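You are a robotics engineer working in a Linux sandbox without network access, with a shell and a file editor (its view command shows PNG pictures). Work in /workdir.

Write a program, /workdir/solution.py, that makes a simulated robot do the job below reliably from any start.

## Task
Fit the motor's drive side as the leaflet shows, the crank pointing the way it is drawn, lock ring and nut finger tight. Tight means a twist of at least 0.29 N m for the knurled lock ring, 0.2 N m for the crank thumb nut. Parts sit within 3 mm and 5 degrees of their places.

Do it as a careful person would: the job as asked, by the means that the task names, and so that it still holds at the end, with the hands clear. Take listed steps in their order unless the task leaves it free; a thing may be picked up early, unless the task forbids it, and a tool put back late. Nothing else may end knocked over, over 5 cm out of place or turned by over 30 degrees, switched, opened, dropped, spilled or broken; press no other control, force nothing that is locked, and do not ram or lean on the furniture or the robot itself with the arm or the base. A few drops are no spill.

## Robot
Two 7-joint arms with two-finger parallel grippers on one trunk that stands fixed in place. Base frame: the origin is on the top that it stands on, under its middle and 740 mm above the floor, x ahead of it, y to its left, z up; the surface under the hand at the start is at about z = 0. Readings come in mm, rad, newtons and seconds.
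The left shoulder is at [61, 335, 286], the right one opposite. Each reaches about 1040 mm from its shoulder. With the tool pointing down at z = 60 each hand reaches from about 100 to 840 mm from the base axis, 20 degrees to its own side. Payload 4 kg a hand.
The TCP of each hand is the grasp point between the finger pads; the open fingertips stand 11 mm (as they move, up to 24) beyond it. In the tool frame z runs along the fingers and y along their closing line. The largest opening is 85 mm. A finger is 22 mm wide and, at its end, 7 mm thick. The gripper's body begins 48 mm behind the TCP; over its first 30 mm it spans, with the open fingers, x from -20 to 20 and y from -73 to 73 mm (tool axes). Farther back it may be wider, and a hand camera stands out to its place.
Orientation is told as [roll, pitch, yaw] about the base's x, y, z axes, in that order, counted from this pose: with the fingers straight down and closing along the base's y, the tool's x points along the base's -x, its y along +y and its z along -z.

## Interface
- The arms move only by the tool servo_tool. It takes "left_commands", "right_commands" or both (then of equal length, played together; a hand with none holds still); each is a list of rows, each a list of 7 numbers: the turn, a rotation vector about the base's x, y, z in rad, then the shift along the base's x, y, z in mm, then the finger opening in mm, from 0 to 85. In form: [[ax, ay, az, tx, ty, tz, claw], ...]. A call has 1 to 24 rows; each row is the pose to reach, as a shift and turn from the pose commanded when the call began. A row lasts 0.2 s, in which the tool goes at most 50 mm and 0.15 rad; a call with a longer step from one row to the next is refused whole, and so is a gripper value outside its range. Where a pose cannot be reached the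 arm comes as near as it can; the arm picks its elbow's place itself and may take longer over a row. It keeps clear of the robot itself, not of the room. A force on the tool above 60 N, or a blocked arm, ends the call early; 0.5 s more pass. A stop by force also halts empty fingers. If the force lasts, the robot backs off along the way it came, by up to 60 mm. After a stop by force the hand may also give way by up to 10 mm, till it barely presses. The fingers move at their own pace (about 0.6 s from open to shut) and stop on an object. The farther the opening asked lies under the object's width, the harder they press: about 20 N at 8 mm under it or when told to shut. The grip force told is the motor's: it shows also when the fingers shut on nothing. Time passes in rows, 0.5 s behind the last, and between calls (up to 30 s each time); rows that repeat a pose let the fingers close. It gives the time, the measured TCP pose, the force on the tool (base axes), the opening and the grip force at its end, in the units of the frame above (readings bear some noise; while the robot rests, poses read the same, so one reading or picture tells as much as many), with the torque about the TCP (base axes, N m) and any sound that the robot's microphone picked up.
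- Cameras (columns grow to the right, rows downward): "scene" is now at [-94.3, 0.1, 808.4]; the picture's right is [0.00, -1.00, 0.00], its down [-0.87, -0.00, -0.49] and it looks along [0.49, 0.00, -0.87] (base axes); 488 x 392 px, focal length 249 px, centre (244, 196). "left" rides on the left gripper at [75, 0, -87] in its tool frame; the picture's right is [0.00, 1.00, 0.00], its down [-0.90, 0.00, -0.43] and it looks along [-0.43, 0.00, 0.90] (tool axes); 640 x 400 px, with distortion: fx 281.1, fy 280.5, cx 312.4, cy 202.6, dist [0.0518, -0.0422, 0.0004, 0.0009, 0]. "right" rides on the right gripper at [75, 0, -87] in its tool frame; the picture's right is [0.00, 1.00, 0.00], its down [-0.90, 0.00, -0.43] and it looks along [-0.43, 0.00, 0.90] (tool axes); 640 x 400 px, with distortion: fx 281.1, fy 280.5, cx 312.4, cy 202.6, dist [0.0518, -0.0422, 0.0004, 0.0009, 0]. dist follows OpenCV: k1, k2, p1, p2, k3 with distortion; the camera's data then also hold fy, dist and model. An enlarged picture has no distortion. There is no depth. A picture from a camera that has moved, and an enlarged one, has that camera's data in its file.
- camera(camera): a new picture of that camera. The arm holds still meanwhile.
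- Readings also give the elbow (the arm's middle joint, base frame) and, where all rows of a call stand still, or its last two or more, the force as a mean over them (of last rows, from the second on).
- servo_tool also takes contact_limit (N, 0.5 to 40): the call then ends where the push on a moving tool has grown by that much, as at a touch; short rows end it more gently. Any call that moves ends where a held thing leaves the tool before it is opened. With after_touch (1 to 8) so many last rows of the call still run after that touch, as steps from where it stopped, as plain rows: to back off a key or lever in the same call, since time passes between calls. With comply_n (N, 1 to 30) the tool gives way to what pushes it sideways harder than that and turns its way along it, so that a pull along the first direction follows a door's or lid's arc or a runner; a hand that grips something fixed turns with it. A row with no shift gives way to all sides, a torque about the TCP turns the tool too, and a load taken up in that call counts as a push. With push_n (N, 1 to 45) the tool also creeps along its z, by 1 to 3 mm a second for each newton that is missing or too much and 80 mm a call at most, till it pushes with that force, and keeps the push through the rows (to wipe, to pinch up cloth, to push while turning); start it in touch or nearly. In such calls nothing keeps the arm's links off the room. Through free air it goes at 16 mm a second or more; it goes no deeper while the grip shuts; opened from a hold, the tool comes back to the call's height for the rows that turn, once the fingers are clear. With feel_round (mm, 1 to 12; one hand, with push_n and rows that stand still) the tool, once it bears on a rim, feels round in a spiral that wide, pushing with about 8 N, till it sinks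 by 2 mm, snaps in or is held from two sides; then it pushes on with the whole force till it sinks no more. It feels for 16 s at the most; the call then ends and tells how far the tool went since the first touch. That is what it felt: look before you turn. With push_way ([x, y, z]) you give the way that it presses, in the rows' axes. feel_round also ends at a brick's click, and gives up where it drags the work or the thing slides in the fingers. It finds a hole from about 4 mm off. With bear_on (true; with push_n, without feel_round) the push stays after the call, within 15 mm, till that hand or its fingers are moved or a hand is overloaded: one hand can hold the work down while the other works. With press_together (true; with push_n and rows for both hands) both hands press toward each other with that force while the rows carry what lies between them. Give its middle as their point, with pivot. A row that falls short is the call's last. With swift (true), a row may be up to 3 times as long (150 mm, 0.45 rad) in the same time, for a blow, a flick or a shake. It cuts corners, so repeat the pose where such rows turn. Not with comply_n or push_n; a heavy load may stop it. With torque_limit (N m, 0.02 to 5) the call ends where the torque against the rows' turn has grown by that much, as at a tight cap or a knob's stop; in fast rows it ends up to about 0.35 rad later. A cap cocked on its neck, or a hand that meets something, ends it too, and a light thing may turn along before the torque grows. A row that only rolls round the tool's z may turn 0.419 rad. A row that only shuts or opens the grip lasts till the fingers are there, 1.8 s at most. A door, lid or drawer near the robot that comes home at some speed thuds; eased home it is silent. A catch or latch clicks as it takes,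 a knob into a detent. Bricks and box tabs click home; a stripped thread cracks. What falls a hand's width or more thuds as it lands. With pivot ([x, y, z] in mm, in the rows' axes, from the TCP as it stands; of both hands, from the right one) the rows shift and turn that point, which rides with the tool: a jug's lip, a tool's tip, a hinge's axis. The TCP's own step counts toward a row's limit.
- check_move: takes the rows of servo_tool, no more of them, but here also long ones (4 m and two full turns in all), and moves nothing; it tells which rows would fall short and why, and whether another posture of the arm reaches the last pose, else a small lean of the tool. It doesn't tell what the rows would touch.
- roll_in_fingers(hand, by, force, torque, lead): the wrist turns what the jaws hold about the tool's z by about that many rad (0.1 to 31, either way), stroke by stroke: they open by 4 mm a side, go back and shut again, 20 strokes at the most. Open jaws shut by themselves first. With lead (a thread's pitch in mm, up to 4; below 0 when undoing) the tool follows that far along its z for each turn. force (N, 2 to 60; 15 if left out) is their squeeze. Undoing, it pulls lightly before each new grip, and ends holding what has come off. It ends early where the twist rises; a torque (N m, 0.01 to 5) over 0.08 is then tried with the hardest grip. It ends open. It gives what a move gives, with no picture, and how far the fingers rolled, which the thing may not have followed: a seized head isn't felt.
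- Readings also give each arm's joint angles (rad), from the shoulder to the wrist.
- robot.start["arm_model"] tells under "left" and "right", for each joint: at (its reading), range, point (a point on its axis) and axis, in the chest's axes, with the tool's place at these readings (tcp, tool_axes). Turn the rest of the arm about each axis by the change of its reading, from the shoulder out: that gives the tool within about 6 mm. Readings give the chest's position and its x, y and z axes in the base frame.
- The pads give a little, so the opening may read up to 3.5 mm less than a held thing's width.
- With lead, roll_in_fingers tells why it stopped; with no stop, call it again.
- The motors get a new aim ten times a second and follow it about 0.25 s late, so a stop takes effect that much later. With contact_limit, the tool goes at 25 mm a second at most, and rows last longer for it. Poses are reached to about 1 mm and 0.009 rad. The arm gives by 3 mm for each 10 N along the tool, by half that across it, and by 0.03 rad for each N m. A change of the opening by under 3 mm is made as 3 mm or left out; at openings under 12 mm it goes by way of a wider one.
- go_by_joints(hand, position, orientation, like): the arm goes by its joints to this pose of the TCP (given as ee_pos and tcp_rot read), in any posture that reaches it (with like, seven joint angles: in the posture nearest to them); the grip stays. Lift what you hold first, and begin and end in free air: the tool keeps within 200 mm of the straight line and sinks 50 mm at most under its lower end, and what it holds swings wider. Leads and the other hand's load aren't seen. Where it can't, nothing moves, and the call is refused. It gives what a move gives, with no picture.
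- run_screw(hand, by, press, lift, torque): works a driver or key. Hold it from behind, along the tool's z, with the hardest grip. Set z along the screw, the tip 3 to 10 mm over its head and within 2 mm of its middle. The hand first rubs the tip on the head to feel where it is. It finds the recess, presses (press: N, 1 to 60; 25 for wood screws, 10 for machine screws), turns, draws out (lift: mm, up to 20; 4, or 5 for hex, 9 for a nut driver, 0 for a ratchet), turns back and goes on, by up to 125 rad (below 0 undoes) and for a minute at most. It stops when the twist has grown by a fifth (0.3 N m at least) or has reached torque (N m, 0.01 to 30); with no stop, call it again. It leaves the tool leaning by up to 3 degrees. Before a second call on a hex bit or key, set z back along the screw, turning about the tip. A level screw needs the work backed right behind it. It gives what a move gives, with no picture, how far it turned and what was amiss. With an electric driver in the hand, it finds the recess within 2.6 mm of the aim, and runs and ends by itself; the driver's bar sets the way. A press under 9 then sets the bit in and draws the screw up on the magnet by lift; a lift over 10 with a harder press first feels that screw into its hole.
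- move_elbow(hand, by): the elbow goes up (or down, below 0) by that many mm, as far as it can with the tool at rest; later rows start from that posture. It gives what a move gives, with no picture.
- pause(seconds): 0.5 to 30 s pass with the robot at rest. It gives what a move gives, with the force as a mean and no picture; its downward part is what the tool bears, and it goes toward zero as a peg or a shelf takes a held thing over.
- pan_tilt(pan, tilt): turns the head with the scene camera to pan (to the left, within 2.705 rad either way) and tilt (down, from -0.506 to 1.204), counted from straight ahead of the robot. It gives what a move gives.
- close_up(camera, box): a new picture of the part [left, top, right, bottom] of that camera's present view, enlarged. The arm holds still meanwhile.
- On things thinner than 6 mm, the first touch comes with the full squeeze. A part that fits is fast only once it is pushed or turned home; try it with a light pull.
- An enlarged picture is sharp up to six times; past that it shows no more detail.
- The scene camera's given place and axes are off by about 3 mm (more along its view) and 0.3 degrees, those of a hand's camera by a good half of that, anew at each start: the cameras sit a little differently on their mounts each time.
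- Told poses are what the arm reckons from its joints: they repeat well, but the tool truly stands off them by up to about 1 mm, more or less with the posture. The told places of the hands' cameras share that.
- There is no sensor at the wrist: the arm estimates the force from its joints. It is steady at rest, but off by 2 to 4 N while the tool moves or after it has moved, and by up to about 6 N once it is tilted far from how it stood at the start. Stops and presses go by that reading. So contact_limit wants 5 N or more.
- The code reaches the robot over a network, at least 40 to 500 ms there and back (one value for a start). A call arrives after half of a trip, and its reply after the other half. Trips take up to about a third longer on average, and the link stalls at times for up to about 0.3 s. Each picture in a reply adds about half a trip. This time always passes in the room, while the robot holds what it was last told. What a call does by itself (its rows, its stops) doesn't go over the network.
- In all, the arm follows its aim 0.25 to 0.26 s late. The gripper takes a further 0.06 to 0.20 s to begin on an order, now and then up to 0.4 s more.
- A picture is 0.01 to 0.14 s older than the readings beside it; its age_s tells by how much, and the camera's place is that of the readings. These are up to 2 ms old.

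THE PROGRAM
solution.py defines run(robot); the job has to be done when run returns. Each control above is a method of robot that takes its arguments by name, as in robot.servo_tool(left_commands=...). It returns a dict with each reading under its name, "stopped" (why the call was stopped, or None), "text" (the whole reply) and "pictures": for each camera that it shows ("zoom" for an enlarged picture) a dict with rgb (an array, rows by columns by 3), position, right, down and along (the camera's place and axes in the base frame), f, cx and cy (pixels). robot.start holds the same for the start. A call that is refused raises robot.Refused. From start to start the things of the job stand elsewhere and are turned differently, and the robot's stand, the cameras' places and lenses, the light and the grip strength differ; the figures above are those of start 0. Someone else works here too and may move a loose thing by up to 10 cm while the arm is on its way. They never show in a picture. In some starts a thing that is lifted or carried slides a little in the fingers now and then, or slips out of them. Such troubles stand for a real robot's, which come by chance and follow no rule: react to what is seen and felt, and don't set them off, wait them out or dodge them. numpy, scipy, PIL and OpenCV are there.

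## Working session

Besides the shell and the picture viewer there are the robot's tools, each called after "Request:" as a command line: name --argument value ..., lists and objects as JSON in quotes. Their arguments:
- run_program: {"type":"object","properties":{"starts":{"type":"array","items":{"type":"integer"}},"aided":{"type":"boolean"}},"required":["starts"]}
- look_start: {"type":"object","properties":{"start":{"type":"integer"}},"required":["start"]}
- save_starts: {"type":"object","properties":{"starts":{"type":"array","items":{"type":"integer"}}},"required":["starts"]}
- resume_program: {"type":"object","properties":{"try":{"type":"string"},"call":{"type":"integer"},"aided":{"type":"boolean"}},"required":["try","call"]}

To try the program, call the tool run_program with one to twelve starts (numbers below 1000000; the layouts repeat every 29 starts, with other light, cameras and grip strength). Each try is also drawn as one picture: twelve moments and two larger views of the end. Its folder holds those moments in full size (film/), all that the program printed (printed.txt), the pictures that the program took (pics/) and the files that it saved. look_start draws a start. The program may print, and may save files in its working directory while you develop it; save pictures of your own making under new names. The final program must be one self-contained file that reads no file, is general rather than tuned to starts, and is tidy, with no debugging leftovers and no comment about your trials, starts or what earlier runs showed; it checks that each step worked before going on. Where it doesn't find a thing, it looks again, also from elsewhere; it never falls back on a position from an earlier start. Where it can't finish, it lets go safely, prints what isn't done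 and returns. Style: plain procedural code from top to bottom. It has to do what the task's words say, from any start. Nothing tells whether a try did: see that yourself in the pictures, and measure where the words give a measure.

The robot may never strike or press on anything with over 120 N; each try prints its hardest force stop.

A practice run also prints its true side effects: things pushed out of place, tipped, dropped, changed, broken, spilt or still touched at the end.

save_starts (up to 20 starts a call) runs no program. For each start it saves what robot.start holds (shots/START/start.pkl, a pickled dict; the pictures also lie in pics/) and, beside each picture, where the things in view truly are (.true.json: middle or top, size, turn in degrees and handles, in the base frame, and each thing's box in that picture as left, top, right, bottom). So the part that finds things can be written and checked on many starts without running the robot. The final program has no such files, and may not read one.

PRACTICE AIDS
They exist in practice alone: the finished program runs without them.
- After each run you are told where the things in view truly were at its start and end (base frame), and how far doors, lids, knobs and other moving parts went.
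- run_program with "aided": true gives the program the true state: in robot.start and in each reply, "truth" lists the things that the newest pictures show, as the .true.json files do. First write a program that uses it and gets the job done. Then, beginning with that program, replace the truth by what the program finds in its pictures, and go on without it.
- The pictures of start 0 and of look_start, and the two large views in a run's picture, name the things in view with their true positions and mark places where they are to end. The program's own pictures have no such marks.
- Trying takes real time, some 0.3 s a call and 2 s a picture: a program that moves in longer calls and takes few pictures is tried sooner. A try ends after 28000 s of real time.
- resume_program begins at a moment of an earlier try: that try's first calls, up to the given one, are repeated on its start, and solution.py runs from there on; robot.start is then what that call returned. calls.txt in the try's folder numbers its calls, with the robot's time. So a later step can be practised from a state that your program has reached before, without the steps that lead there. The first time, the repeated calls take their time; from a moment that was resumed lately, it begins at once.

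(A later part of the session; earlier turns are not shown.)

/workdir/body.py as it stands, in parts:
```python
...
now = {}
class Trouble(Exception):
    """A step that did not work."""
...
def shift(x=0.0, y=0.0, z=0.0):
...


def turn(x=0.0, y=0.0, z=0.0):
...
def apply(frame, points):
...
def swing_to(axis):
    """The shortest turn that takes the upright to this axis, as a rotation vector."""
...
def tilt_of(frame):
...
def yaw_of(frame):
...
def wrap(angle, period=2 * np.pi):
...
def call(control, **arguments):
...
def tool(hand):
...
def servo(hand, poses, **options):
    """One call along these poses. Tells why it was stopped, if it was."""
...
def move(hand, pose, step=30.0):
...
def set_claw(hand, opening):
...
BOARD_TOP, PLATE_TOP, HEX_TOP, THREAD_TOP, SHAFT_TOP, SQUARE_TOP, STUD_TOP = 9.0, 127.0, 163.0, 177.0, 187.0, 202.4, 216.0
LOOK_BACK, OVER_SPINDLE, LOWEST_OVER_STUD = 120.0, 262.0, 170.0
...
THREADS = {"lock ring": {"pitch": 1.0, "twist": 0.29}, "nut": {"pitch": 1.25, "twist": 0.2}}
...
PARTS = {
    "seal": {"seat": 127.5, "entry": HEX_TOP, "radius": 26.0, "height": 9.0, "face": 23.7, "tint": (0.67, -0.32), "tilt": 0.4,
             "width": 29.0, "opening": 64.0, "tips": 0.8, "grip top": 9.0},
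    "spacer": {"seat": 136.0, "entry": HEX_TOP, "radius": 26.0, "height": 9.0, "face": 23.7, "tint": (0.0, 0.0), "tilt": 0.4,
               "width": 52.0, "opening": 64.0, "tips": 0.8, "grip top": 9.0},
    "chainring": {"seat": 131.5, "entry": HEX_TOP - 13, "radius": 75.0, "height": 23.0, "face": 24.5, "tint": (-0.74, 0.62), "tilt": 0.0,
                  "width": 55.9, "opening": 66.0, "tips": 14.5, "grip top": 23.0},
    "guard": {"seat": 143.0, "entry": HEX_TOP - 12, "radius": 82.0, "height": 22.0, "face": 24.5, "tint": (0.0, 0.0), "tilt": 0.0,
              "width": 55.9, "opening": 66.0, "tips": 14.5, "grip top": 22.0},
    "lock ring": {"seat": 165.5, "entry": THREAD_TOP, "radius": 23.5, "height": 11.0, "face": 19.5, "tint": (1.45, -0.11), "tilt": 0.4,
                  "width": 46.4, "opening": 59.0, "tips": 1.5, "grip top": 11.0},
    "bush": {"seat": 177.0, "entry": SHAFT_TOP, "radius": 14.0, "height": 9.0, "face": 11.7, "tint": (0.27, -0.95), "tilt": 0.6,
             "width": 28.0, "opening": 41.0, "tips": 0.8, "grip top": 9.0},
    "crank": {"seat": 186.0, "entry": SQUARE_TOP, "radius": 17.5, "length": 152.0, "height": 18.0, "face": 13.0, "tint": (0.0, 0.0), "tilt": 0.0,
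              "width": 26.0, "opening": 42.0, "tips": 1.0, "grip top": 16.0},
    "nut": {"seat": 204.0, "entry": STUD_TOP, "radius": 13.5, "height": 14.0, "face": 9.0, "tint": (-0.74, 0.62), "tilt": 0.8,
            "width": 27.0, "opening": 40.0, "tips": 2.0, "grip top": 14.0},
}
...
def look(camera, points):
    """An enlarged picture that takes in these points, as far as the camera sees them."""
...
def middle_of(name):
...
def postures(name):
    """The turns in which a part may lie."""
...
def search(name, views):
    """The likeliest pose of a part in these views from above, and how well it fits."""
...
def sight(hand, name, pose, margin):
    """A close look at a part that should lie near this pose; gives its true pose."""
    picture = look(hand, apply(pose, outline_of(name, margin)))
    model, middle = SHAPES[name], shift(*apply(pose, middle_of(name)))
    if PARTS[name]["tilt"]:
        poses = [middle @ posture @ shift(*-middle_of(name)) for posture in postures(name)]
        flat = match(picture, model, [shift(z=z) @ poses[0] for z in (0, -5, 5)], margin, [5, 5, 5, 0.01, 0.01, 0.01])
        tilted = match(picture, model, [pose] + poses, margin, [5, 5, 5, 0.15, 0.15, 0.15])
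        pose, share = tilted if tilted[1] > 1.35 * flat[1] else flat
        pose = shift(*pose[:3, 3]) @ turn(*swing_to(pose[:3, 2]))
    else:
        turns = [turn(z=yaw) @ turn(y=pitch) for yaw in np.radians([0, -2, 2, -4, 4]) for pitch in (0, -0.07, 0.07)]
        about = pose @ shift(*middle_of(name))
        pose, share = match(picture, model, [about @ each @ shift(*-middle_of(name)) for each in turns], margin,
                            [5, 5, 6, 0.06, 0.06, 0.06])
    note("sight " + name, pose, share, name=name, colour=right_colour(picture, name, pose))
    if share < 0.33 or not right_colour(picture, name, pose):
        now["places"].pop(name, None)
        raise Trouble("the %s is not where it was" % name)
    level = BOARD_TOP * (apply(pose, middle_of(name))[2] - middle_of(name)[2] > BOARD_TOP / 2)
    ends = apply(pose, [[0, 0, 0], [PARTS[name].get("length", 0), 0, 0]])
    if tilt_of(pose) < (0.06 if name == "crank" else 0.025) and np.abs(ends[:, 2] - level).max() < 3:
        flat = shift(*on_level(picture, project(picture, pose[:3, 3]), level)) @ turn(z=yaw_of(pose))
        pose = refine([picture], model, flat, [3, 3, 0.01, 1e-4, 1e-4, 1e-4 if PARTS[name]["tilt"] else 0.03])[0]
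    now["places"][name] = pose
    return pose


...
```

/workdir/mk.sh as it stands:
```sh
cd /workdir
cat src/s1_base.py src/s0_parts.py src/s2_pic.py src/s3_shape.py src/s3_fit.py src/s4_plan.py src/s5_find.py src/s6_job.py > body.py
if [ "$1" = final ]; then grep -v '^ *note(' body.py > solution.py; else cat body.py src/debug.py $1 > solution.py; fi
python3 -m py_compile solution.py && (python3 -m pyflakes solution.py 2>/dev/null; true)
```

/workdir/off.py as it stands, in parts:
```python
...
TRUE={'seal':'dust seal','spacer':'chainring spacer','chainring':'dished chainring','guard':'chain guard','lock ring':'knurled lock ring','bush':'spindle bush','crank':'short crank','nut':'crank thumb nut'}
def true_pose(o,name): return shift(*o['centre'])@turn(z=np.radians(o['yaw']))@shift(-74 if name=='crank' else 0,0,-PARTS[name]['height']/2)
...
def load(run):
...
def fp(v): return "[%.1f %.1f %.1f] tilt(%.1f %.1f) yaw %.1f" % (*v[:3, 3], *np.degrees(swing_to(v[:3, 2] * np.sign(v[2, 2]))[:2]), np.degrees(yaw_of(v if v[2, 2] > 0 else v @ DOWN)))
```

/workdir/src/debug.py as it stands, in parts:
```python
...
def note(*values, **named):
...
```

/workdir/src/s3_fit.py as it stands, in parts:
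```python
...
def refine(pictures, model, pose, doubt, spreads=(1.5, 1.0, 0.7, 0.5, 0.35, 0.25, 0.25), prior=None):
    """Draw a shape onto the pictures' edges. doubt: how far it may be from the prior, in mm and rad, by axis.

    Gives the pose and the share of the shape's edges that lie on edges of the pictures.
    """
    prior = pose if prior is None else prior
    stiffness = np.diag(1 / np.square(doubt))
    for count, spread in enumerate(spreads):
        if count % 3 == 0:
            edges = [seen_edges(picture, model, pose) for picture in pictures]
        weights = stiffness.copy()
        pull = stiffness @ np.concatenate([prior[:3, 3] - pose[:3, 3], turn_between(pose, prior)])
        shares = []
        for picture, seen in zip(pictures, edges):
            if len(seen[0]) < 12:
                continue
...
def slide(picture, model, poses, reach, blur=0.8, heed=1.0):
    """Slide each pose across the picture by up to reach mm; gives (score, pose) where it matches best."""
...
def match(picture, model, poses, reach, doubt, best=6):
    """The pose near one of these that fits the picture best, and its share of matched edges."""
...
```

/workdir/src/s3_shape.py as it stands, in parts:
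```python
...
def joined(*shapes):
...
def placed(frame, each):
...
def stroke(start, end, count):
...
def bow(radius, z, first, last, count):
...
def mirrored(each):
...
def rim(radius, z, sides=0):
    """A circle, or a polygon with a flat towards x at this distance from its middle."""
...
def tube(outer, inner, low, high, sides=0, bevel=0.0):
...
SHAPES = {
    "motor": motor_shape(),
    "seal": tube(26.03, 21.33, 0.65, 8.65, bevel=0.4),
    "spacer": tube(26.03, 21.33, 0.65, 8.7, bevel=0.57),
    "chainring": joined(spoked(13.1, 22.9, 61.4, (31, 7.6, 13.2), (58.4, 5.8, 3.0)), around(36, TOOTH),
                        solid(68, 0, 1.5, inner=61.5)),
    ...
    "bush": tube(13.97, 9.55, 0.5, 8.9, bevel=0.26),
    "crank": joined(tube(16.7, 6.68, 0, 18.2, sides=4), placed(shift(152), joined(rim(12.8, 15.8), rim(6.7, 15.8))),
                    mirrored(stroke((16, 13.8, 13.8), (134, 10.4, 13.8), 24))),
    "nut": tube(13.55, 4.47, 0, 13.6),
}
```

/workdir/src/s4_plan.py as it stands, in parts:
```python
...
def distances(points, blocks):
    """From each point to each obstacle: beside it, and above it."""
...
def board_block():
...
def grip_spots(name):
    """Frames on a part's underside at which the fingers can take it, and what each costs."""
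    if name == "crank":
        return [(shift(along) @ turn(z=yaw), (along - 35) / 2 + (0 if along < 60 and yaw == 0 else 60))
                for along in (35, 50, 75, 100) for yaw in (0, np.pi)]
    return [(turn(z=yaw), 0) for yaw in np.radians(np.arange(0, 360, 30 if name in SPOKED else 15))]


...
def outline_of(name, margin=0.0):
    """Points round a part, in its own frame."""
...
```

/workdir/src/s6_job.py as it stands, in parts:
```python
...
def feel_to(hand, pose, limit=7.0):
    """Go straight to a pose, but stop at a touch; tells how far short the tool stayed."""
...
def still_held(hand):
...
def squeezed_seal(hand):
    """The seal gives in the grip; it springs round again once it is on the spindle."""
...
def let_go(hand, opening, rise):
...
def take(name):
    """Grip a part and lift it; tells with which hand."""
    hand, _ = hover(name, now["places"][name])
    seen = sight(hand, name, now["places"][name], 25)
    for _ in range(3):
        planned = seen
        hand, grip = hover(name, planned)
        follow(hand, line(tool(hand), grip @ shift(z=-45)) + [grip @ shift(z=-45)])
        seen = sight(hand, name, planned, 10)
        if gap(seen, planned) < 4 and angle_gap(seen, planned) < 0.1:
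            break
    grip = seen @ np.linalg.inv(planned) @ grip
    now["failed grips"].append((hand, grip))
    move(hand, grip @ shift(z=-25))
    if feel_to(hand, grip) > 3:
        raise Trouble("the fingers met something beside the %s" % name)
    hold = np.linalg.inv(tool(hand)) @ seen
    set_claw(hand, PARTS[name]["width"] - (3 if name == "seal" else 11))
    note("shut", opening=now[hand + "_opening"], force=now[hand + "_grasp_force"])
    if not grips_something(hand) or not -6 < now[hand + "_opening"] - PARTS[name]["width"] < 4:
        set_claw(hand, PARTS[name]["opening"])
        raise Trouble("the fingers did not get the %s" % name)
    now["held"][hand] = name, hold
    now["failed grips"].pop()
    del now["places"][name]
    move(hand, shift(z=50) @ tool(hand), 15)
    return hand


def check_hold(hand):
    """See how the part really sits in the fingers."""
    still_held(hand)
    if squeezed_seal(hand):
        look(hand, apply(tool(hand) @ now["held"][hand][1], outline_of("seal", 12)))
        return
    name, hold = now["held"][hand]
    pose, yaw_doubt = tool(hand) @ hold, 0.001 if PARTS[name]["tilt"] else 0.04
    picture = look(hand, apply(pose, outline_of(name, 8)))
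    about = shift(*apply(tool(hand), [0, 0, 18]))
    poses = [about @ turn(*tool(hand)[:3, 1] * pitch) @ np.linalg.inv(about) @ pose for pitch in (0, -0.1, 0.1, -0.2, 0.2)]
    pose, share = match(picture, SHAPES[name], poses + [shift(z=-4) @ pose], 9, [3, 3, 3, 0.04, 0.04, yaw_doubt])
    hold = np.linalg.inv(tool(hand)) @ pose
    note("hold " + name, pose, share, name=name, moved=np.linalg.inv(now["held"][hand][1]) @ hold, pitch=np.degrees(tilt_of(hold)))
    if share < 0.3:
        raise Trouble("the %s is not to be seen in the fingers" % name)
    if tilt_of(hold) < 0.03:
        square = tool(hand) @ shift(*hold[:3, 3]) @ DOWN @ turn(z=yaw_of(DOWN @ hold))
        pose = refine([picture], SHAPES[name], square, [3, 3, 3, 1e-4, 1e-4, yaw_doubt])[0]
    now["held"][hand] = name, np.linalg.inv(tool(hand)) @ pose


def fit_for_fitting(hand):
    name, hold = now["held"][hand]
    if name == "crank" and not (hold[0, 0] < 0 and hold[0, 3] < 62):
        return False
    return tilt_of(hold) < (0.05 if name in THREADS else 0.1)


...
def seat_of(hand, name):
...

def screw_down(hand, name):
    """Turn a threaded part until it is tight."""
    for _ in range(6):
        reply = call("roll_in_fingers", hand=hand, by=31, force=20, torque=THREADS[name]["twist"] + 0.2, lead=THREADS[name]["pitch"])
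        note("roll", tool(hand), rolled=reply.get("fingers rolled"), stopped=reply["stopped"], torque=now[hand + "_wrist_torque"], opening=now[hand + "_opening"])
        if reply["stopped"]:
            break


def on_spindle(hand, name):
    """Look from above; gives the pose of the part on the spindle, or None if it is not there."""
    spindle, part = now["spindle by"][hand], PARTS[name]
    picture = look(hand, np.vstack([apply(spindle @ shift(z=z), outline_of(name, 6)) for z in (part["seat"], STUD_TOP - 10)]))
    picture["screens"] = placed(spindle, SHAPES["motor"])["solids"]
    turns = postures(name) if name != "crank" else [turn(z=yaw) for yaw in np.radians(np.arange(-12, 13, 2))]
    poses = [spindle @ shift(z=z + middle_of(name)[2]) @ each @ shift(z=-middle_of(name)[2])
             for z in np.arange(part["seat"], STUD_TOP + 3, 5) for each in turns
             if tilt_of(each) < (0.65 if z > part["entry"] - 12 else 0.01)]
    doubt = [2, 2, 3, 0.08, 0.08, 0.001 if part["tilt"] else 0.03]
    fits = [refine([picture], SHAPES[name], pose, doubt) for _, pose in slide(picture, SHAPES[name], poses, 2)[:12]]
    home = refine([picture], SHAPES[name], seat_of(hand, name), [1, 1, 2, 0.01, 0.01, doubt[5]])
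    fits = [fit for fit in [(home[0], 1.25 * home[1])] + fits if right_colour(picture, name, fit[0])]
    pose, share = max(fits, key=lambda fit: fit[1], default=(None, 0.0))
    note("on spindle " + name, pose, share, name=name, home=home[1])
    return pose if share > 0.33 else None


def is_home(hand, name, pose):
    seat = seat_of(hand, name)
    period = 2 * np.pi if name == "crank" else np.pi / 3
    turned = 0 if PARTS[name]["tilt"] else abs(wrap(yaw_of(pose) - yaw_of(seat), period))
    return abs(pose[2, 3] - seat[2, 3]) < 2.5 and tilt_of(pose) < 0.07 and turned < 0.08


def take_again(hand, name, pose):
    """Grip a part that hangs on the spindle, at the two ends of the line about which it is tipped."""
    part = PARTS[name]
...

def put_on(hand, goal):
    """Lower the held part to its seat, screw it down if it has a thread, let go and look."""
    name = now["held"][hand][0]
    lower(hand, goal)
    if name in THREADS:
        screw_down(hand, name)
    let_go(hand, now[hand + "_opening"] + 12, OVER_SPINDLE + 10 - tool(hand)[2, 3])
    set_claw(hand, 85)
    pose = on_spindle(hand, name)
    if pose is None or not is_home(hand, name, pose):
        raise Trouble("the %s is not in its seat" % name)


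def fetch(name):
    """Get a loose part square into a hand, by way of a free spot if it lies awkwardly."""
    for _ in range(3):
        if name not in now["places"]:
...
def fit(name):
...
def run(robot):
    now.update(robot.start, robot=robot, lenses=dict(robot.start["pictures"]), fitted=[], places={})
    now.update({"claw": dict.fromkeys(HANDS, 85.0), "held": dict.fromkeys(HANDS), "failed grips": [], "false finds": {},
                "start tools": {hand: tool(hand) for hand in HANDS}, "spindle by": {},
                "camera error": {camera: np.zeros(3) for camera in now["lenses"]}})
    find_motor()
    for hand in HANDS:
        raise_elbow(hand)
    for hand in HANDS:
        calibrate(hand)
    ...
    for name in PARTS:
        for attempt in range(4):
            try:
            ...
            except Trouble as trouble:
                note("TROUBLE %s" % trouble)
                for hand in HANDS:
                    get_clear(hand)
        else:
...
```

```bash
cd /workdir && grep -h " hold " runs/02[2-6]*/notes.txt | grep -v "nut\|crank" | sed 's/.*hold \([a-z ]*\) \[.*yaw [-0-9.]* \(0\.[0-9]*\) moved=/\1 \2 /; s/ | true \[[^]]*\]//' | sort | awk '{printf "%s\n",$0}' | cut -c1-120 | head -90
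```

```text
bush 0.74 [-0.4 1.1 -0.6] tilt(-0.3 -0.2) yaw -0.0 pitch=0.62  t0 y20.0 err [ 0.6  0.5 -1.1]
bush 0.78 [-0.1 0.0 -0.0] tilt(-0.4 -0.2) yaw -0.0 pitch=0.43  t0 y20.0 err [ 0.8  1.  -0.4]
bush 0.81 [-0.2 -0.3 -0.0] tilt(-0.3 -0.3) yaw 0.0 pitch=36.04  t0 y49.0 err [-0.7 -0.8 -0.4]
bush 0.81 [0.5 0.1 0.5] tilt(-1.4 -0.4) yaw 0.1 pitch=1.45  t1 y-40.0 err [-0.9 -0.1 -0.7]
bush 0.82 [1.8 -0.1 -1.4] tilt(0.7 -1.1) yaw -0.2 pitch=12.97  t26 y-69.0 err [ 1.5 -0.6 -0.6]
bush 0.83 [-1.8 -0.7 -0.8] tilt(-0.3 -0.1) yaw -0.0 pitch=0.76  t0 y-40.0 err [-0.8 -0.5 -0.5]
chainring 0.53 [-0.2 0.1 0.1] tilt(-0.2 0.1) yaw 0.0  t1 y-30.0 err [-0.5 -0.8 -0.2]
chainring 0.53 [0.2 -0.7 -0.2] tilt(0.1 0.1) yaw 0.2  t1 y-30.0 err [-0.6 -0.8 -0.9]
chainring 0.54 [0.0 0.6 -4.4] tilt(-0.6 -0.4) yaw 1.2 pitch=0.75  t0 y91.0 err [ 0.4  1.1 -1.1]
chainring 0.55 [-0.2 0.1 0.1] tilt(1.5 -0.3) yaw 0.3  t1 y91.0 err [-0.   0.9 -0.5]
chainring 0.55 [0.3 0.1 0.4] tilt(-1.5 0.3) yaw -0.3  t1 y90.0 err [ 0.   0.6 -0.5]
chainring 0.58 [0.0 -0.1 -1.4] tilt(0.8 -0.0) yaw 0.1 pitch=0.83  t0 y87.0 err [-0.3  1.1 -0.4]
chainring 0.59 [0.0 -0.2 0.2] tilt(0.7 0.0) yaw -0.1 pitch=0.69  t0 y-90.0 err [ 1.4 -1.   0.2]
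chainring 0.59 [0.1 -0.5 0.2] tilt(0.8 0.3) yaw 0.1 pitch=0.83  t1 y-90.0 err [ 1.4 -0.6  0.1]
chainring 0.59 [0.3 -0.3 -0.7] tilt(0.7 0.3) yaw 0.3  t0 y87.0 err [0.4 0.4 0. ]
chainring 0.60 [0.0 0.7 -0.6] tilt(0.1 0.5) yaw -0.2  t0 y-3.0 err [ 0.1 -0.4 -0.8]
chainring 0.62 [0.1 -0.6 0.0] tilt(0.6 0.1) yaw 0.1 pitch=0.54  t0 y-106.0 err [ 0.4 -0.3  0.6]
chainring 0.62 [1.2 -0.5 0.5] tilt(0.9 0.1) yaw 0.3 pitch=1.04  t0 y-106.0 err [ 0.6 -0.9 -0.1]
guard 0.56 [0.6 0.2 0.2] tilt(0.6 -0.1) yaw 0.2 pitch=0.64  t1 y150.0 err [-0.1 -1.  -0.1]
guard 0.57 [-0.6 -0.3 -0.4] tilt(-0.2 0.2) yaw -0.1  t0 y68.0 err [-1.3 -1.2 -0.3]
guard 0.57 [0.5 -0.0 0.9] tilt(0.2 0.1) yaw -0.1  t0 y150.0 err [-0.8 -0.7 -0.5]
guard 0.58 [-0.2 0.2 -0.5] tilt(0.0 0.1) yaw 0.2  t1 y151.0 err [-0.5 -0.   0.1]
guard 0.58 [-0.3 -0.5 0.1] tilt(0.8 0.2) yaw 0.1 pitch=0.78  t0 y-30.0 err [1.2 1.6 0.2]
guard 0.58 [0.0 -0.6 -0.2] tilt(0.5 -0.1) yaw 0.0 pitch=0.55  t0 y-30.0 err [1.4 0.6 0.2]
guard 0.62 [-0.5 0.3 -0.8] tilt(0.3 -0.3) yaw -0.1  t0 y120.0 err [-1.2 -0.1  0.1]
guard 0.62 [-1.1 0.1 -0.3] tilt(0.6 -0.1) yaw -0.0 pitch=0.51  t0 y120.0 err [-1.4 -0.  -0.2]
guard 0.65 [0.6 -0.7 -0.0] tilt(0.7 -0.1) yaw 0.3 pitch=0.75  t0 y-97.0 err [1.8 0.2 0.6]
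guard 0.66 [0.7 -0.3 -0.5] tilt(0.8 -0.3) yaw 0.1 pitch=0.82  t0 y-97.0 err [ 1.7 -0.3 -0.1]
lock ring 0.60 [-0.4 0.5 -0.1] tilt(0.5 -0.4) yaw -0.0 pitch=0.60  t1 y-113.0 err [-0.  0.  0.]
lock ring 0.61 [-0.5 0.6 0.4] tilt(0.1 0.0) yaw 0.0  t0 y-114.0 err [-0.5 -0.   0.1]
lock ring 0.64 [-0.0 -0.3 -2.6] tilt(-0.5 0.0) yaw 0.0  t1 y-114.0 err [-0.2 -0.5  0.4]
lock ring 0.64 [-0.1 0.9 -0.3] tilt(0.9 0.1) yaw 0.0 pitch=0.91  t1 y141.0 err [ 1.1 -0.7  0.8]
lock ring 0.64 [0.2 0.1 -0.3] tilt(0.9 -0.1) yaw -0.0 pitch=0.92  t0 y141.0 err [ 1.1 -2.  -0. ]
lock ring 0.67 [-0.2 -0.4 0.1] tilt(0.4 -0.1) yaw -0.0 pitch=0.73  t0 y-114.0 err [-0.1 -0.1  0.3]
lock ring 0.68 [0.1 -0.5 0.1] tilt(0.3 0.3) yaw 0.0  t0 y-114.0 err [0.2 0.3 0.8]
lock ring 0.68 [1.2 -0.5 -0.3] tilt(1.0 0.1) yaw -0.0 pitch=1.03  t0 y140.0 err [ 0.3 -1.3  0.7]
lock ring 0.70 [0.9 -0.5 -0.3] tilt(0.8 0.1) yaw -0.0 pitch=1.08  t0 y140.0 err [ 0.8 -1.2 -0.3]
seal 0.52 [1.9 1.4 2.0] tilt(4.1 -0.2) yaw -0.7 pitch=35.49  t13 y89.0 err [-0.9  1.   0.8]
seal 0.62 [0.6 0.1 0.2] tilt(-0.3 0.3) yaw 0.0 pitch=0.42  t0 y160.0 err [-0.4 -0.9  0.6]
seal 0.63 [2.4 1.4 0.7] tilt(1.3 1.9) yaw 0.1 pitch=34.21  t2 y-111.0 err [ 0.5 -0.2 -0.3]
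seal 0.65 [-0.1 -0.2 -0.0] tilt(0.7 0.2) yaw 0.0  t1 y159.0 err [ 0.2 -0.8 -0.4]
seal 0.65 [-0.1 0.0 0.2] tilt(0.3 -0.2) yaw 0.0 pitch=0.34  t0 y165.0 err [-0.   0.9 -0.2]
seal 0.65 [0.5 0.4 0.2] tilt(-1.1 -0.7) yaw -0.0  t0 y160.0 err [-0.8 -0.6 -0.2]
seal 0.67 [-0.1 1.8 1.5] tilt(0.7 -0.1) yaw 0.0 pitch=0.75  t180 y123.0 err [-0.   3.  -0.7]
seal 0.69 [-0.6 -0.1 0.2] tilt(0.1 -0.5) yaw -0.0 pitch=0.48  t1 y-20.0 err [-0.1 -1.1 -0.1]
seal 0.70 [-0.2 -0.9 0.1] tilt(0.2 1.0) yaw -0.1 pitch=1.00  t0 y-170.0 err [ 0.3 -0.4 -0.5]
seal 0.70 [-0.5 -0.6 0.1] tilt(0.3 1.2) yaw -0.1  t1 y-170.0 err [-0.6 -1.3 -0.1]
seal 0.70 [0.0 -0.5 0.1] tilt(-0.3 -0.3) yaw 0.1  t1 y-28.0 err [-0.1 -0.   0.6]
seal 0.70 [0.6 0.5 0.6] tilt(0.3 0.0) yaw 0.0  t0 y-28.0 err [-0.2  0.  -0.3]
seal 0.71 [-0.8 -0.3 0.4] tilt(0.7 0.3) yaw -0.0 pitch=0.86  t0 y-180.0 err [-1.6  0.2 -0.3]
seal 0.71 [1.4 -0.1 0.8] tilt(1.2 -1.9) yaw -0.0  t2 y-21.0 err [-0.3  0.4 -0.3]
seal 0.71 [1.5 0.5 1.5] tilt(0.5 -2.7) yaw 0.0 pitch=36.97  t3 y-18.0 err [ 0.7  0.3 -0.1]
seal 0.73 [-0.2 0.1 0.3] tilt(0.2 -0.5) yaw -0.0 pitch=0.50  t1 y-111.0 err [0.6 0.6 0.4]
seal 0.75 [0.9 0.1 0.3] tilt(0.0 -0.3) yaw -0.0 pitch=0.23  t0 y-112.0 err [ 0.5  1.9 -0.4]
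seal 0.77 [-0.1 -0.7 2.3] tilt(0.1 -0.2) yaw -0.0 pitch=0.18  t0 y-21.0 err [-0.2 -0.4 -0.4]
seal 0.77 [-0.9 -0.3 -0.4] tilt(-0.1 -0.6) yaw 0.0  t0 y-28.0 err [-0.2 -0.6  0.1]
seal 0.77 [1.0 0.4 0.7] tilt(-0.1 -0.9) yaw 0.0 pitch=0.57  t0 y-20.0 err [ 0.2 -0.4  0.5]
seal 0.80 [-0.7 -0.1 2.0] tilt(-0.2 0.1) yaw 0.0 pitch=0.13  t1 y-156.0 err [ 1.4  0.8 -0.1]
spacer 0.63 [-0.4 -0.0 0.2] tilt(0.1 0.1) yaw 0.0  t0 y119.0 err [-0.6 -2.1  0.6]
spacer 0.63 [0.5 0.0 -0.1] tilt(0.1 0.1) yaw -0.0  t0 y119.0 err [-0.4 -2.   0.5]
spacer 0.68 [-1.2 -1.0 0.3] tilt(-0.3 0.3) yaw -0.0  t0 y135.0 err [ 0.1 -1.6  0.3]
spacer 0.80 [0.1 -0.3 -0.1] tilt(-0.1 -0.1) yaw -0.0  t0 y-90.0 err [-0.4 -1.  -0.5]
spacer 0.80 [0.2 0.1 -0.0] tilt(0.0 0.1) yaw -0.0  t0 y-90.0 err [-0.1 -0.4 -0. ]
spacer 0.81 [-0.1 -0.1 -0.5] tilt(0.4 0.5) yaw 0.0 pitch=0.63  t0 y-112.0 err [ 0.9 -0.8 -0. ]
spacer 0.81 [-0.1 -0.3 -0.2] tilt(-0.3 0.2) yaw -0.0 pitch=0.39  t1 y-89.0 err [-0.7 -0.4  0.2]
spacer 0.81 [0.2 0.0 -0.2] tilt(0.4 0.4) yaw -0.0 pitch=0.49  t0 y-112.0 err [ 1.3 -0.4 -0.3]
spacer 0.82 [-0.4 0.4 -0.1] tilt(0.5 0.1) yaw 0.0 pitch=0.50  t0 y-112.0 err [ 0.8 -0.2 -0. ]
spacer 0.84 [0.3 0.2 0.2] tilt(0.4 0.2) yaw 0.0 pitch=0.64  t0 y-112.0 err [ 1.5 -0.2  0.1]
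spacer 0.88 [-0.2 0.2 -0.0] tilt(0.0 0.3) yaw 0.0  t0 y-90.0 err [-0.8 -0.5 -0.1]
spacer 0.88 [-0.4 -0.6 0.2] tilt(-0.2 0.2) yaw 0.0 pitch=0.42  t0 y-90.0 err [-0.6 -0.6  0.2]
```

```bash
cd /workdir && python3 - <<'E'
import re
def sub(f,a,b,n=1):
    s=open(f).read(); assert s.count(a)>=1,(f,a); open(f,'w').write(s.replace(a,b) if n==0 else s.replace(a,b,n))
sub('src/s3_shape.py','''    "crank": joined(tube(16.7, 6.68, 0, 18.2, sides=4), placed(shift(152), joined(rim(12.8, 15.8), rim(6.7, 15.8))),
                    mirrored(stroke((16, 13.8, 13.8), (134, 10.4, 13.8), 24))),
    "nut": tube(13.55, 4.47, 0, 13.6),
''','''    "crank": joined(tube(17.65, 6.6, 0.8, 17.2, sides=4), bow(16.25, 18, 0, 360, 24),
                    placed(shift(151.8), joined(rim(12.7, 16), rim(6.7, 16))),
                    mirrored(joined(stroke((20, 13.7, 14), (134, 10.4, 14), 20), stroke((20, 11.3, 16), (134, 8, 16), 8)))),
    "nut": joined(tube(13.65, 4.47, 3.9, 13.7), rim(4.47, 0)),
''')
sub('src/s3_fit.py','''    stiffness = np.diag(1 / np.square(doubt))
''','''    axes = np.kron(np.eye(2), prior[:3, :3])
    stiffness = axes @ np.diag(1 / np.square(doubt)) @ axes.T
''')
sub('src/s3_fit.py','in mm and rad, by axis.','in mm and rad, by its axes.')
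E
cat > sub.py <<'E'
def sub(f,a,b,n=1):
    f='/workdir/src/'+f+'.py'; s=open(f).read(); assert s.count(a)>=1,(f,a); open(f,'w').write(s.replace(a,b) if n==0 else s.replace(a,b,n))
def func(f,name,new):
    import re
    f='/workdir/src/'+f+'.py'; s=open(f).read(); m=re.search(r'^def %s\(.*?(?=^def |^# ----|\Z)'%name,s,re.S|re.M); assert m,name
    open(f,'w').write(s[:m.start()]+(new.strip('\n')+'\n\n\n' if new else '')+s[m.end():])
E
sh mk.sh; cat > n5.py <<'E'
exec(open('off.py').read())
def hold_fit(picture,T,name,hold):
    pads=T@shift(z=18); inside=np.linalg.inv(pads)@T@hold
    model=placed(inside,SHAPES[name])
    doubt=[1,1,2.5,.01,.02,.02]
    kept=max((refine([picture],model,p,doubt,prior=pads) for _,p in slide(picture,model,[shift(z=z)@pads for z in(0,-4)],3)),key=lambda f:f[1])
    moved=match(picture,model,[shift(z=z)@pads@turn(y=p) for p in np.arange(-4,5)*.06 for z in (0,-4)],9,[3,3,3,.01,.04,.04])
    return [(p@inside,s) for p,s in(kept,moved)]
for r in sorted(glob.glob('runs/02[2-6]*/log.pkl')):
    L=load(os.path.dirname(r)); 
    for k,e in enumerate(L):
        for text,vals,named,name in e['notes']:
            if text.startswith('hold') and name in sys.argv[1:] and e['truth']:
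                o=[o for o in e['truth'] if o['name']==TRUE[name]]
                if not o: continue
                o=o[0]; hold=e['held'][e['cam']][1]
                if name=='crank' and 'hold' in L[k-1]['notes'][0][0]: hold=L[k-1]['held'][e['cam']][1]
                print(r[5:17],k,name,'t',o['tilt'],end=' ')
                for p,s in hold_fit(e['pic'],e['tool'],name,hold):
                    print('| %.2f tilt %s err %s'%(s,np.degrees(swing_to(p[:3,2]*np.sign(p[2,2]))[:2]).round(1),(apply(p,middle_of(name)*[74/76,1,1])-o['centre']).round(1)),end=' ')
                print()
            if text.startswith('sight') and name in sys.argv[1:] and e['truth']:
                o=[o for o in e['truth'] if o['name']==TRUE[name]][0]
                now['places']={}; look=lambda *a:e['pic']
                P=true_pose(o,name)
                p=sight(None,name,shift(2,-1)@P,10); print(r[5:17],k,'sight',name,'t',o['tilt'],fp(p),(apply(p,middle_of(name)*[74/76,1,1])-o['centre']).round(1))
E
python3 n5.py nut crank
```

```text
026_start0/l 45 sight crank t 0 [275.5 224.1 6.0] tilt(-1.2 -0.3) yaw -90.0 [ 0.5 -0.7 -1.5]
026_start0/l 46 sight crank t 0 [275.6 224.7 9.0] tilt(-0.0 0.0) yaw -90.2 [ 0.3 -0.3  0. ]
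026_start0/l 47 crank t 0 | 0.56 tilt [-0.7  0.7] err [-0.1 -0.9 -0.4] | 0.58 tilt [-2.2  0.5] err [-0.2 -1.1  1.2] 
026_start0/l 48 crank t 4 | 0.55 tilt [ 2.3 -3.4] err [-0.5 -0.2 -0.1] | 0.55 tilt [ 2.2 -3.5] err [-0.6 -0.2  0.1] 
026_start0/l 50 sight nut t 0 [251.0 -9.0 9.0] tilt(0.0 0.0) yaw 0.0 [ 0. -0. -0.]
026_start0/l 51 sight nut t 0 [250.6 -8.9 9.0] tilt(0.0 0.0) yaw 0.0 [-0.4  0.1  0. ]
026_start0/l 52 nut t 1 | 0.65 tilt [0.2 0.2] err [ 0.4  0.  -0.6] | 0.66 tilt [-0.2 -0.1] err [ 0.8 -0.3 -1.2] 
026_start0/l 53 sight nut t 0 [188.8 4.2 -0.0] tilt(-0.0 -0.0) yaw -0.0 [-0.2  0.2 -0. ]
026_start0/l 54 sight nut t 0 [188.6 3.1 -0.0] tilt(0.0 0.0) yaw 0.0 [-0.4 -0.9 -0. ]
026_start0/l 55 nut t 0 | 0.66 tilt [0.5 0.1] err [-0.2 -0.5  0.3] | 0.67 tilt [0.9 0.1] err [-0.2 -0.5  0.3] 
026_start0/l 56 sight nut t 0 [192.3 4.8 -3.5] tilt(-0.4 -0.0) yaw -0.0 [ 0.3  1.9 -3.5]
026_start0/l 57 sight nut t 0 [192.3 3.5 -0.0] tilt(-0.0 0.0) yaw 0.0 [ 0.3  0.5 -0. ]
026_start0/l 58 sight nut t 0 [192.3 3.7 -0.0] tilt(-0.0 0.0) yaw 0.0 [ 0.3  0.7 -0. ]
026_start0/l 59 nut t 1 | 0.64 tilt [-0.3  0.1] err [-0.1 -0.  -0.2] | 0.64 tilt [ 0.7 -0. ] err [-0.1 -0.2  0. ] 
026_start0/l 60 sight nut t 0 [193.9 -4.0 4.9] tilt(-0.2 -0.3) yaw 0.0 [ 0.8 -0.   4.9]
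026_start0/l 61 sight nut t 0 [193.2 -3.2 0.0] tilt(-0.0 -0.0) yaw -0.0 [0.2 0.8 0. ]
026_start0/l 62 sight nut t 0 [193.0 -2.8 -0.0] tilt(0.0 -0.0) yaw -0.0 [-0.   1.2 -0. ]
026_start0/l 63 sight nut t 0 [192.9 -3.1 0.0] tilt(0.0 -0.0) yaw -0.0 [-0.1  0.9  0. ]
026_start0/l 64 nut t 0 | 0.63 tilt [0.1 0.7] err [-0.5  0.5  0.3] | 0.60 tilt [-1.8 -0.7] err [-0.3  0.3  0.9] 
026_start0/l 65 sight nut t 0 [193.5 24.4 5.6] tilt(-0.1 -0.1) yaw -0.0 [ 0.5 -0.6  5.6]
026_start0/l 66 sight nut t 0 [193.5 24.6 3.0] tilt(0.0 0.0) yaw 0.0 [ 0.5 -0.4  3. ]
026_start0/l 67 sight nut t 0 [192.6 26.0 0.0] tilt(0.0 -0.0) yaw -0.0 [-0.4  1.   0. ]
026_start0/l 68 nut t 2 | 0.62 tilt [0.4 0.2] err [-0.2  0.8  0. ] | 0.64 tilt [ 0.2 -0.3] err [-0.1  0.7  0.2] 
026_start0/l 69 sight nut t 0 [195.3 25.9 4.3] tilt(-0.0 -0.1) yaw -0.0 [ 0.3 -0.1  4.3]
026_start0/l 70 sight nut t 0 [194.7 27.0 0.0] tilt(0.0 -0.0) yaw 0.0 [-0.3  1.   0. ]
026_start0/l 71 nut t 0 | 0.65 tilt [ 0.3 -0.1] err [ 0.9 -0.5  1.5] | 0.67 tilt [ 0.2 -0.2] err [ 0.8 -0.4  1.4] 
026_start0/l 72 sight nut t 0 [192.9 24.7 5.9] tilt(-0.2 -0.1) yaw -0.0 [ 0.9 -1.3  5.9]
026_start0/l 73 sight nut t 0 [192.8 25.2 3.2] tilt(-0.0 0.0) yaw 0.0 [ 0.8 -0.8  3.2]
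026_start0/l 74 nut t 0 | 0.60 tilt [ 0.6 -0.1] err [ 0.7 -0.1  1.7] | 0.60 tilt [0.8 0. ] err [ 0.6 -0.   1.5] 
026_start0/l 75 sight nut t 0 [193.2 24.4 9.0] tilt(-0.0 -0.0) yaw 0.0 [ 1.2 -1.6  9. ]
026_start0/l 76 sight nut t 0 [193.0 25.5 3.1] tilt(0.0 0.1) yaw -0.0 [ 1.  -0.5  3.1]
026_start0/l 77 nut t 0 | 0.59 tilt [0.2 0.3] err [-0.   0.1  1.9] | 0.59 tilt [0.3 0.3] err [-0.1  0.2  1.8] 
026_start0/l 78 sight nut t 0 [193.9 23.6 9.0] tilt(0.0 0.0) yaw 0.0 [ 0.9 -1.4  9. ]
026_start0/l 79 sight nut t 0 [193.5 24.8 3.2] tilt(0.1 0.1) yaw -0.0 [ 0.5 -0.2  3.2]
026_start0/l 80 nut t 0 | 0.59 tilt [ 0.5 -0. ] err [ 1.1 -0.2  1.4] | 0.59 tilt [0.7 0.1] err [ 1.  -0.   1.1] 
026_start0/l 81 sight nut t 0 [193.3 23.5 9.0] tilt(0.0 0.0) yaw 0.0 [ 1.3 -1.5  9. ]
026_start0/l 82 sight nut t 0 [192.8 24.6 3.6] tilt(0.1 0.1) yaw -0.0 [ 0.8 -0.5  3.6]
026_start0/l 83 sight nut t 0 [192.8 24.8 3.1] tilt(-0.0 0.1) yaw -0.0 [ 0.8 -0.2  3.1]
026_start0/l 84 nut t 1 | 0.51 tilt [ 0.7 -0. ] err [ 1.1 -0.   1.5] | 0.54 tilt [ 0.5 -0.1] err [ 1.1 -0.   1.5] 
026_start0/l 85 sight nut t 0 [193.3 23.1 9.0] tilt(0.0 0.0) yaw 0.0 [ 1.3 -1.9  9. ]
026_start0/l 86 sight nut t 0 [192.9 24.3 3.4] tilt(0.1 0.1) yaw 0.0 [ 0.9 -0.7  3.4]
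026_start0/l 87 nut t 0 | 0.63 tilt [0.6 0.3] err [ 0.3 -0.3  1.6] | 0.64 tilt [0.6 0.3] err [ 0.3 -0.2  1.4] 
026_start0/l 88 sight nut t 0 [193.5 23.8 9.0] tilt(0.0 0.0) yaw 0.0 [ 1.5 -1.2  9. ]
026_start0/l 89 sight nut t 0 [192.7 24.8 3.2] tilt(-0.1 0.0) yaw 0.0 [ 0.7 -0.2  3.2]
026_start0/l 90 nut t 1 | 0.60 tilt [ 0.4 -0.3] err [ 1.  -0.1  1. ] | 0.60 tilt [ 0.5 -0.3] err [1.  0.  0.8] 
026_start33/ 45 sight crank t 4 [273.8 180.6 9.8] tilt(-0.7 -3.5) yaw 179.4 [ 0.4  0.5 -0.8]
026_start33/ 46 sight crank t 4 [273.9 181.1 9.5] tilt(-0.1 -3.4) yaw 179.4 [ 0.5  0.9 -0.9]
026_start33/ 47 crank t 4 | 0.56 tilt [ 0.5 -3.5] err [ 0.2  0.4 -1.5] | 0.55 tilt [ 0.4 -3.5] err [ 0.2  0.4 -1.4] 
026_start33/ 48 crank t 2 | 0.38 tilt [ 0.7 -0. ] err [-0.1 -2.5 -2.4] | 0.46 tilt [ 3.2 -0.6] err [-0.2 -0.6 -1.9] 
```

```bash
cd /workdir && cat > ed.py <<'E'
from sub import *
sub('s0_parts','"width": 29.0, "opening": 64.0','"width": 24.0, "opening": 64.0')
sub('s0_parts','"width": 26.0, "opening": 42.0','"width": 25.5, "opening": 42.0')
sub('s0_parts','"width": 27.0, "opening": 40.0, "tips": 2.0','"width": 27.6, "opening": 40.0, "tips": 3.0')
sub('s4_plan','''(along - 35) / 2 + (0 if along < 60 and yaw == 0 else 60))
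                for along in (35, 50, 75, 100) for yaw in (0, np.pi)]''','''abs(along - 66) / 2 + (0 if 55 < along < 90 and yaw == 0 else 60))
                for along in (66, 80, 45, 105) for yaw in (0, np.pi)]''')
sub('s5_find','''    level = BOARD_TOP * (apply(pose, middle_of(name))[2] - middle_of(name)[2] > BOARD_TOP / 2)
    ends = apply(pose, [[0, 0, 0], [PARTS[name].get("length", 0), 0, 0]])
    if tilt_of(pose) < (0.06 if name == "crank" else 0.025) and np.abs(ends[:, 2] - level).max() < 3:
''','''    ends = apply(pose, [[0, 0, 0], [PARTS[name].get("length", 0), 0, 0]])
    inside = distances(ends.mean(0), [board_block()])[0][0]
    level = BOARD_TOP * (inside < 0 if abs(inside) > 8 else ends[:, 2].mean() > BOARD_TOP / 2)
    if tilt_of(pose) < 0.03 and np.abs(ends[:, 2] - level).max() < (7 if name == "nut" else 4):
''')
sub('s6_job','''PARTS[name]["width"] - (3 if name == "seal" else 11))''','''PARTS[name]["width"] - 11)''')
func('s6_job','check_hold','''
def check_hold(hand):
    """See how the part really sits in the fingers: they keep it centred, but it may slide or tip between them."""
    still_held(hand)
    if squeezed_seal(hand):
        return
    name, hold = now["held"][hand]
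    pads, inside = tool(hand) @ shift(z=18), shift(z=-18) @ hold
    model = placed(inside, SHAPES[name])
    picture = look(hand, apply(tool(hand) @ hold, outline_of(name, 8)))
    picture["screens"] = placed(now["spindle"], SHAPES["motor"])["solids"]
    kept = max((refine([picture], model, pose, [1, 1, 2.5, 0.01, 0.02, 0.02], prior=pads)
                for _, pose in slide(picture, model, [pads, shift(z=-4) @ pads], 3)), key=lambda fit: fit[1], default=(pads, 0))
    moved = match(picture, model, [shift(z=z) @ pads @ turn(y=pitch) for pitch in np.linspace(-0.3, 0.3, 13) for z in (0, -4, 5)],
                  9, [3, 3, 3, 0.015, 0.04, 0.04])
    pose, share = moved if moved[1] > 1.1 * kept[1] else kept
    note("hold " + name, pose @ inside, share, name=name, kept=kept[1], moved=np.linalg.inv(pads) @ pose, pitch=np.degrees(tilt_of(np.linalg.inv(tool(hand)) @ pose @ inside)))
    if share < 0.3:
        raise Trouble("the %s is not to be seen in the fingers" % name)
    now["held"][hand] = name, np.linalg.inv(tool(hand)) @ pose @ inside
''')
sub('s6_job','hold[0, 0] < 0 and hold[0, 3] < 62','hold[0, 0] < 0 and 52 < hold[0, 3] < 92')
sub('s6_job','(0.05 if name in THREADS else 0.1)','(0.05 if name in THREADS else 0.15 if name == "crank" else 0.1)')
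func('s6_job','lower','''
def spring_seal(hand, goal):
    """Pass the squeezed seal over the stud and let it get round again."""
    feel_to(hand, shift(z=STUD_TOP - 9 - goal[2, 3]) @ goal @ np.linalg.inv(now["held"][hand][1]))
    set_claw(hand, 2 * PARTS["seal"]["radius"] - 11)
    servo(hand, [tool(hand)] * 3)
    if squeezed_seal(hand):
        raise Trouble("the seal has not sprung round")
    check_hold(hand)


def lower(hand, goal):
    """Slide the held part down the spindle, as far as the stud lets the hand go, and feel about where it catches."""
    name, hold = now["held"][hand]
    part = PARTS[name]
    nudges = [shift(size * np.cos(way), size * np.sin(way)) @ turn(z=0 if part["tilt"] else 0.025 * np.cos(3 * way))
              for size in (1.0, 2.0) for way in np.arange(6) * np.pi / 3]
    for count, nudge in enumerate([shift()] * 2 + nudges):
        aim = shift(z=-goal[2, 3]) @ goal @ nudge @ np.linalg.inv(hold)
        move(hand, shift(z=(tool(hand) @ hold)[2, 3] + (3 if count else 0)) @ aim)
        feel_to(hand, shift(z=max(part["seat"] - 1, LOWEST_OVER_STUD - aim[2, 3])) @ aim)
        check_hold(hand)
        hold = now["held"][hand][1]
        note("lowered", tool(hand) @ hold, enough=part["enough"])
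        if (tool(hand) @ hold)[2, 3] < part["enough"] and tilt_of(tool(hand) @ hold) < 0.09:
            return
    raise Trouble("the %s does not go onto the spindle" % name)
''')
for n,e in (('"seal": {"seat": 127.5, "entry": HEX_TOP',156),('"spacer": {"seat": 136.0, "entry": HEX_TOP',156),('"chainring": {"seat": 131.5, "entry": HEX_TOP - 13',134.5),('"guard": {"seat": 143.0, "entry": HEX_TOP - 12',146),('"lock ring": {"seat": 165.5, "entry": THREAD_TOP',175),('"bush": {"seat": 177.0, "entry": SHAFT_TOP',181),('"crank": {"seat": 186.0, "entry": SQUARE_TOP',190),('"nut": {"seat": 204.0, "entry": STUD_TOP',214.5)):
    sub('s0_parts',n,n+', "enough": %.1f'%e)
func('s6_job','screw_down','''
def screw_down(hand, name):
    """Turn a threaded part until it is tight."""
    for _ in range(6):
        reply = call("roll_in_fingers", hand=hand, by=31, force=20, torque=THREADS[name]["twist"] + 0.2, lead=THREADS[name]["pitch"])
        note("roll", tool(hand), text=reply["text"][:330].replace("\\n", " "), torque=now[hand + "_wrist_torque"], opening=now[hand + "_opening"])
        if reply["stopped"]:
            return
    raise Trouble("the %s does not get tight" % name)
''')
sub('s6_job','[1, 1, 2, 0.01, 0.01, doubt[5]])','[0.5, 0.5, 2, 0.01, 0.06 if name == "crank" else 0.01, doubt[5]])')
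sub('s6_job','''turns = postures(name) if name != "crank" else [turn(z=yaw) for yaw in np.radians(np.arange(-12, 13, 2))]
    poses = [spindle @ shift(z=z + middle_of(name)[2]) @ each @ shift(z=-middle_of(name)[2])
             for z in np.arange(part["seat"], STUD_TOP + 3, 5) for each in turns
             if tilt_of(each) < (0.65 if z > part["entry"] - 12 else 0.01)]
''','''turns = postures(name)
    if name == "crank":
        turns = [turn(z=yaw) @ turn(y=droop) for yaw in np.radians(np.arange(-9, 10, 3)) for droop in (0, 0.07, 0.15, 0.25, 0.45, 0.62)]
    poses = [spindle @ shift(z=z + middle_of(name)[2]) @ each @ shift(z=-middle_of(name)[2])
             for z in np.arange(part["seat"], STUD_TOP + 3, 5) for each in turns
             if tilt_of(each) < (0.65 if z > part["entry"] - 12 else 0.22)]
''')
func('s6_job','is_home','''
def is_home(hand, name, pose):
    """The seal and the spacer need only lie well down the hexagon: the chainring presses them home."""
    seat = seat_of(hand, name)
    if name in ("seal", "spacer"):
        return pose[2, 3] - seat[2, 3] < 9 and tilt_of(pose) < 0.25
    turned = 0 if PARTS[name]["tilt"] else abs(wrap(yaw_of(pose) - yaw_of(seat), 2 * np.pi if name == "crank" else np.pi / 3))
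    return abs(pose[2, 3] - seat[2, 3]) < 3 and tilt_of(pose) < (0.11 if name == "crank" else 0.07) and turned < 0.08
''')
func('s6_job','put_on','''
def put_on(hand, goal):
    """Lower the held part to its seat, screw it down if it has a thread, let go and look."""
    name = now["held"][hand][0]
    if squeezed_seal(hand):
        spring_seal(hand, goal)
    lower(hand, goal)
    width = now[hand + "_opening"]
    if name in THREADS:
        screw_down(hand, name)
    let_go(hand, width + 14, OVER_SPINDLE + 10 - tool(hand)[2, 3])
    set_claw(hand, 85)
    pose = on_spindle(hand, name)
    if pose is None or not is_home(hand, name, pose):
        raise Trouble("the %s is not in its seat" % name)
''')
sub('s6_job','for attempt in range(4):','for attempt in range(3):')
sub('s6_job','''                note("TROUBLE %s" % trouble)
''','''                note("TROUBLE %s" % trouble)
                if "seat" in str(trouble) or "spindle" in str(trouble) or "to be seen" in str(trouble): return
''')
E
python3 ed.py && sh mk.sh
```

```text
(no output)
```

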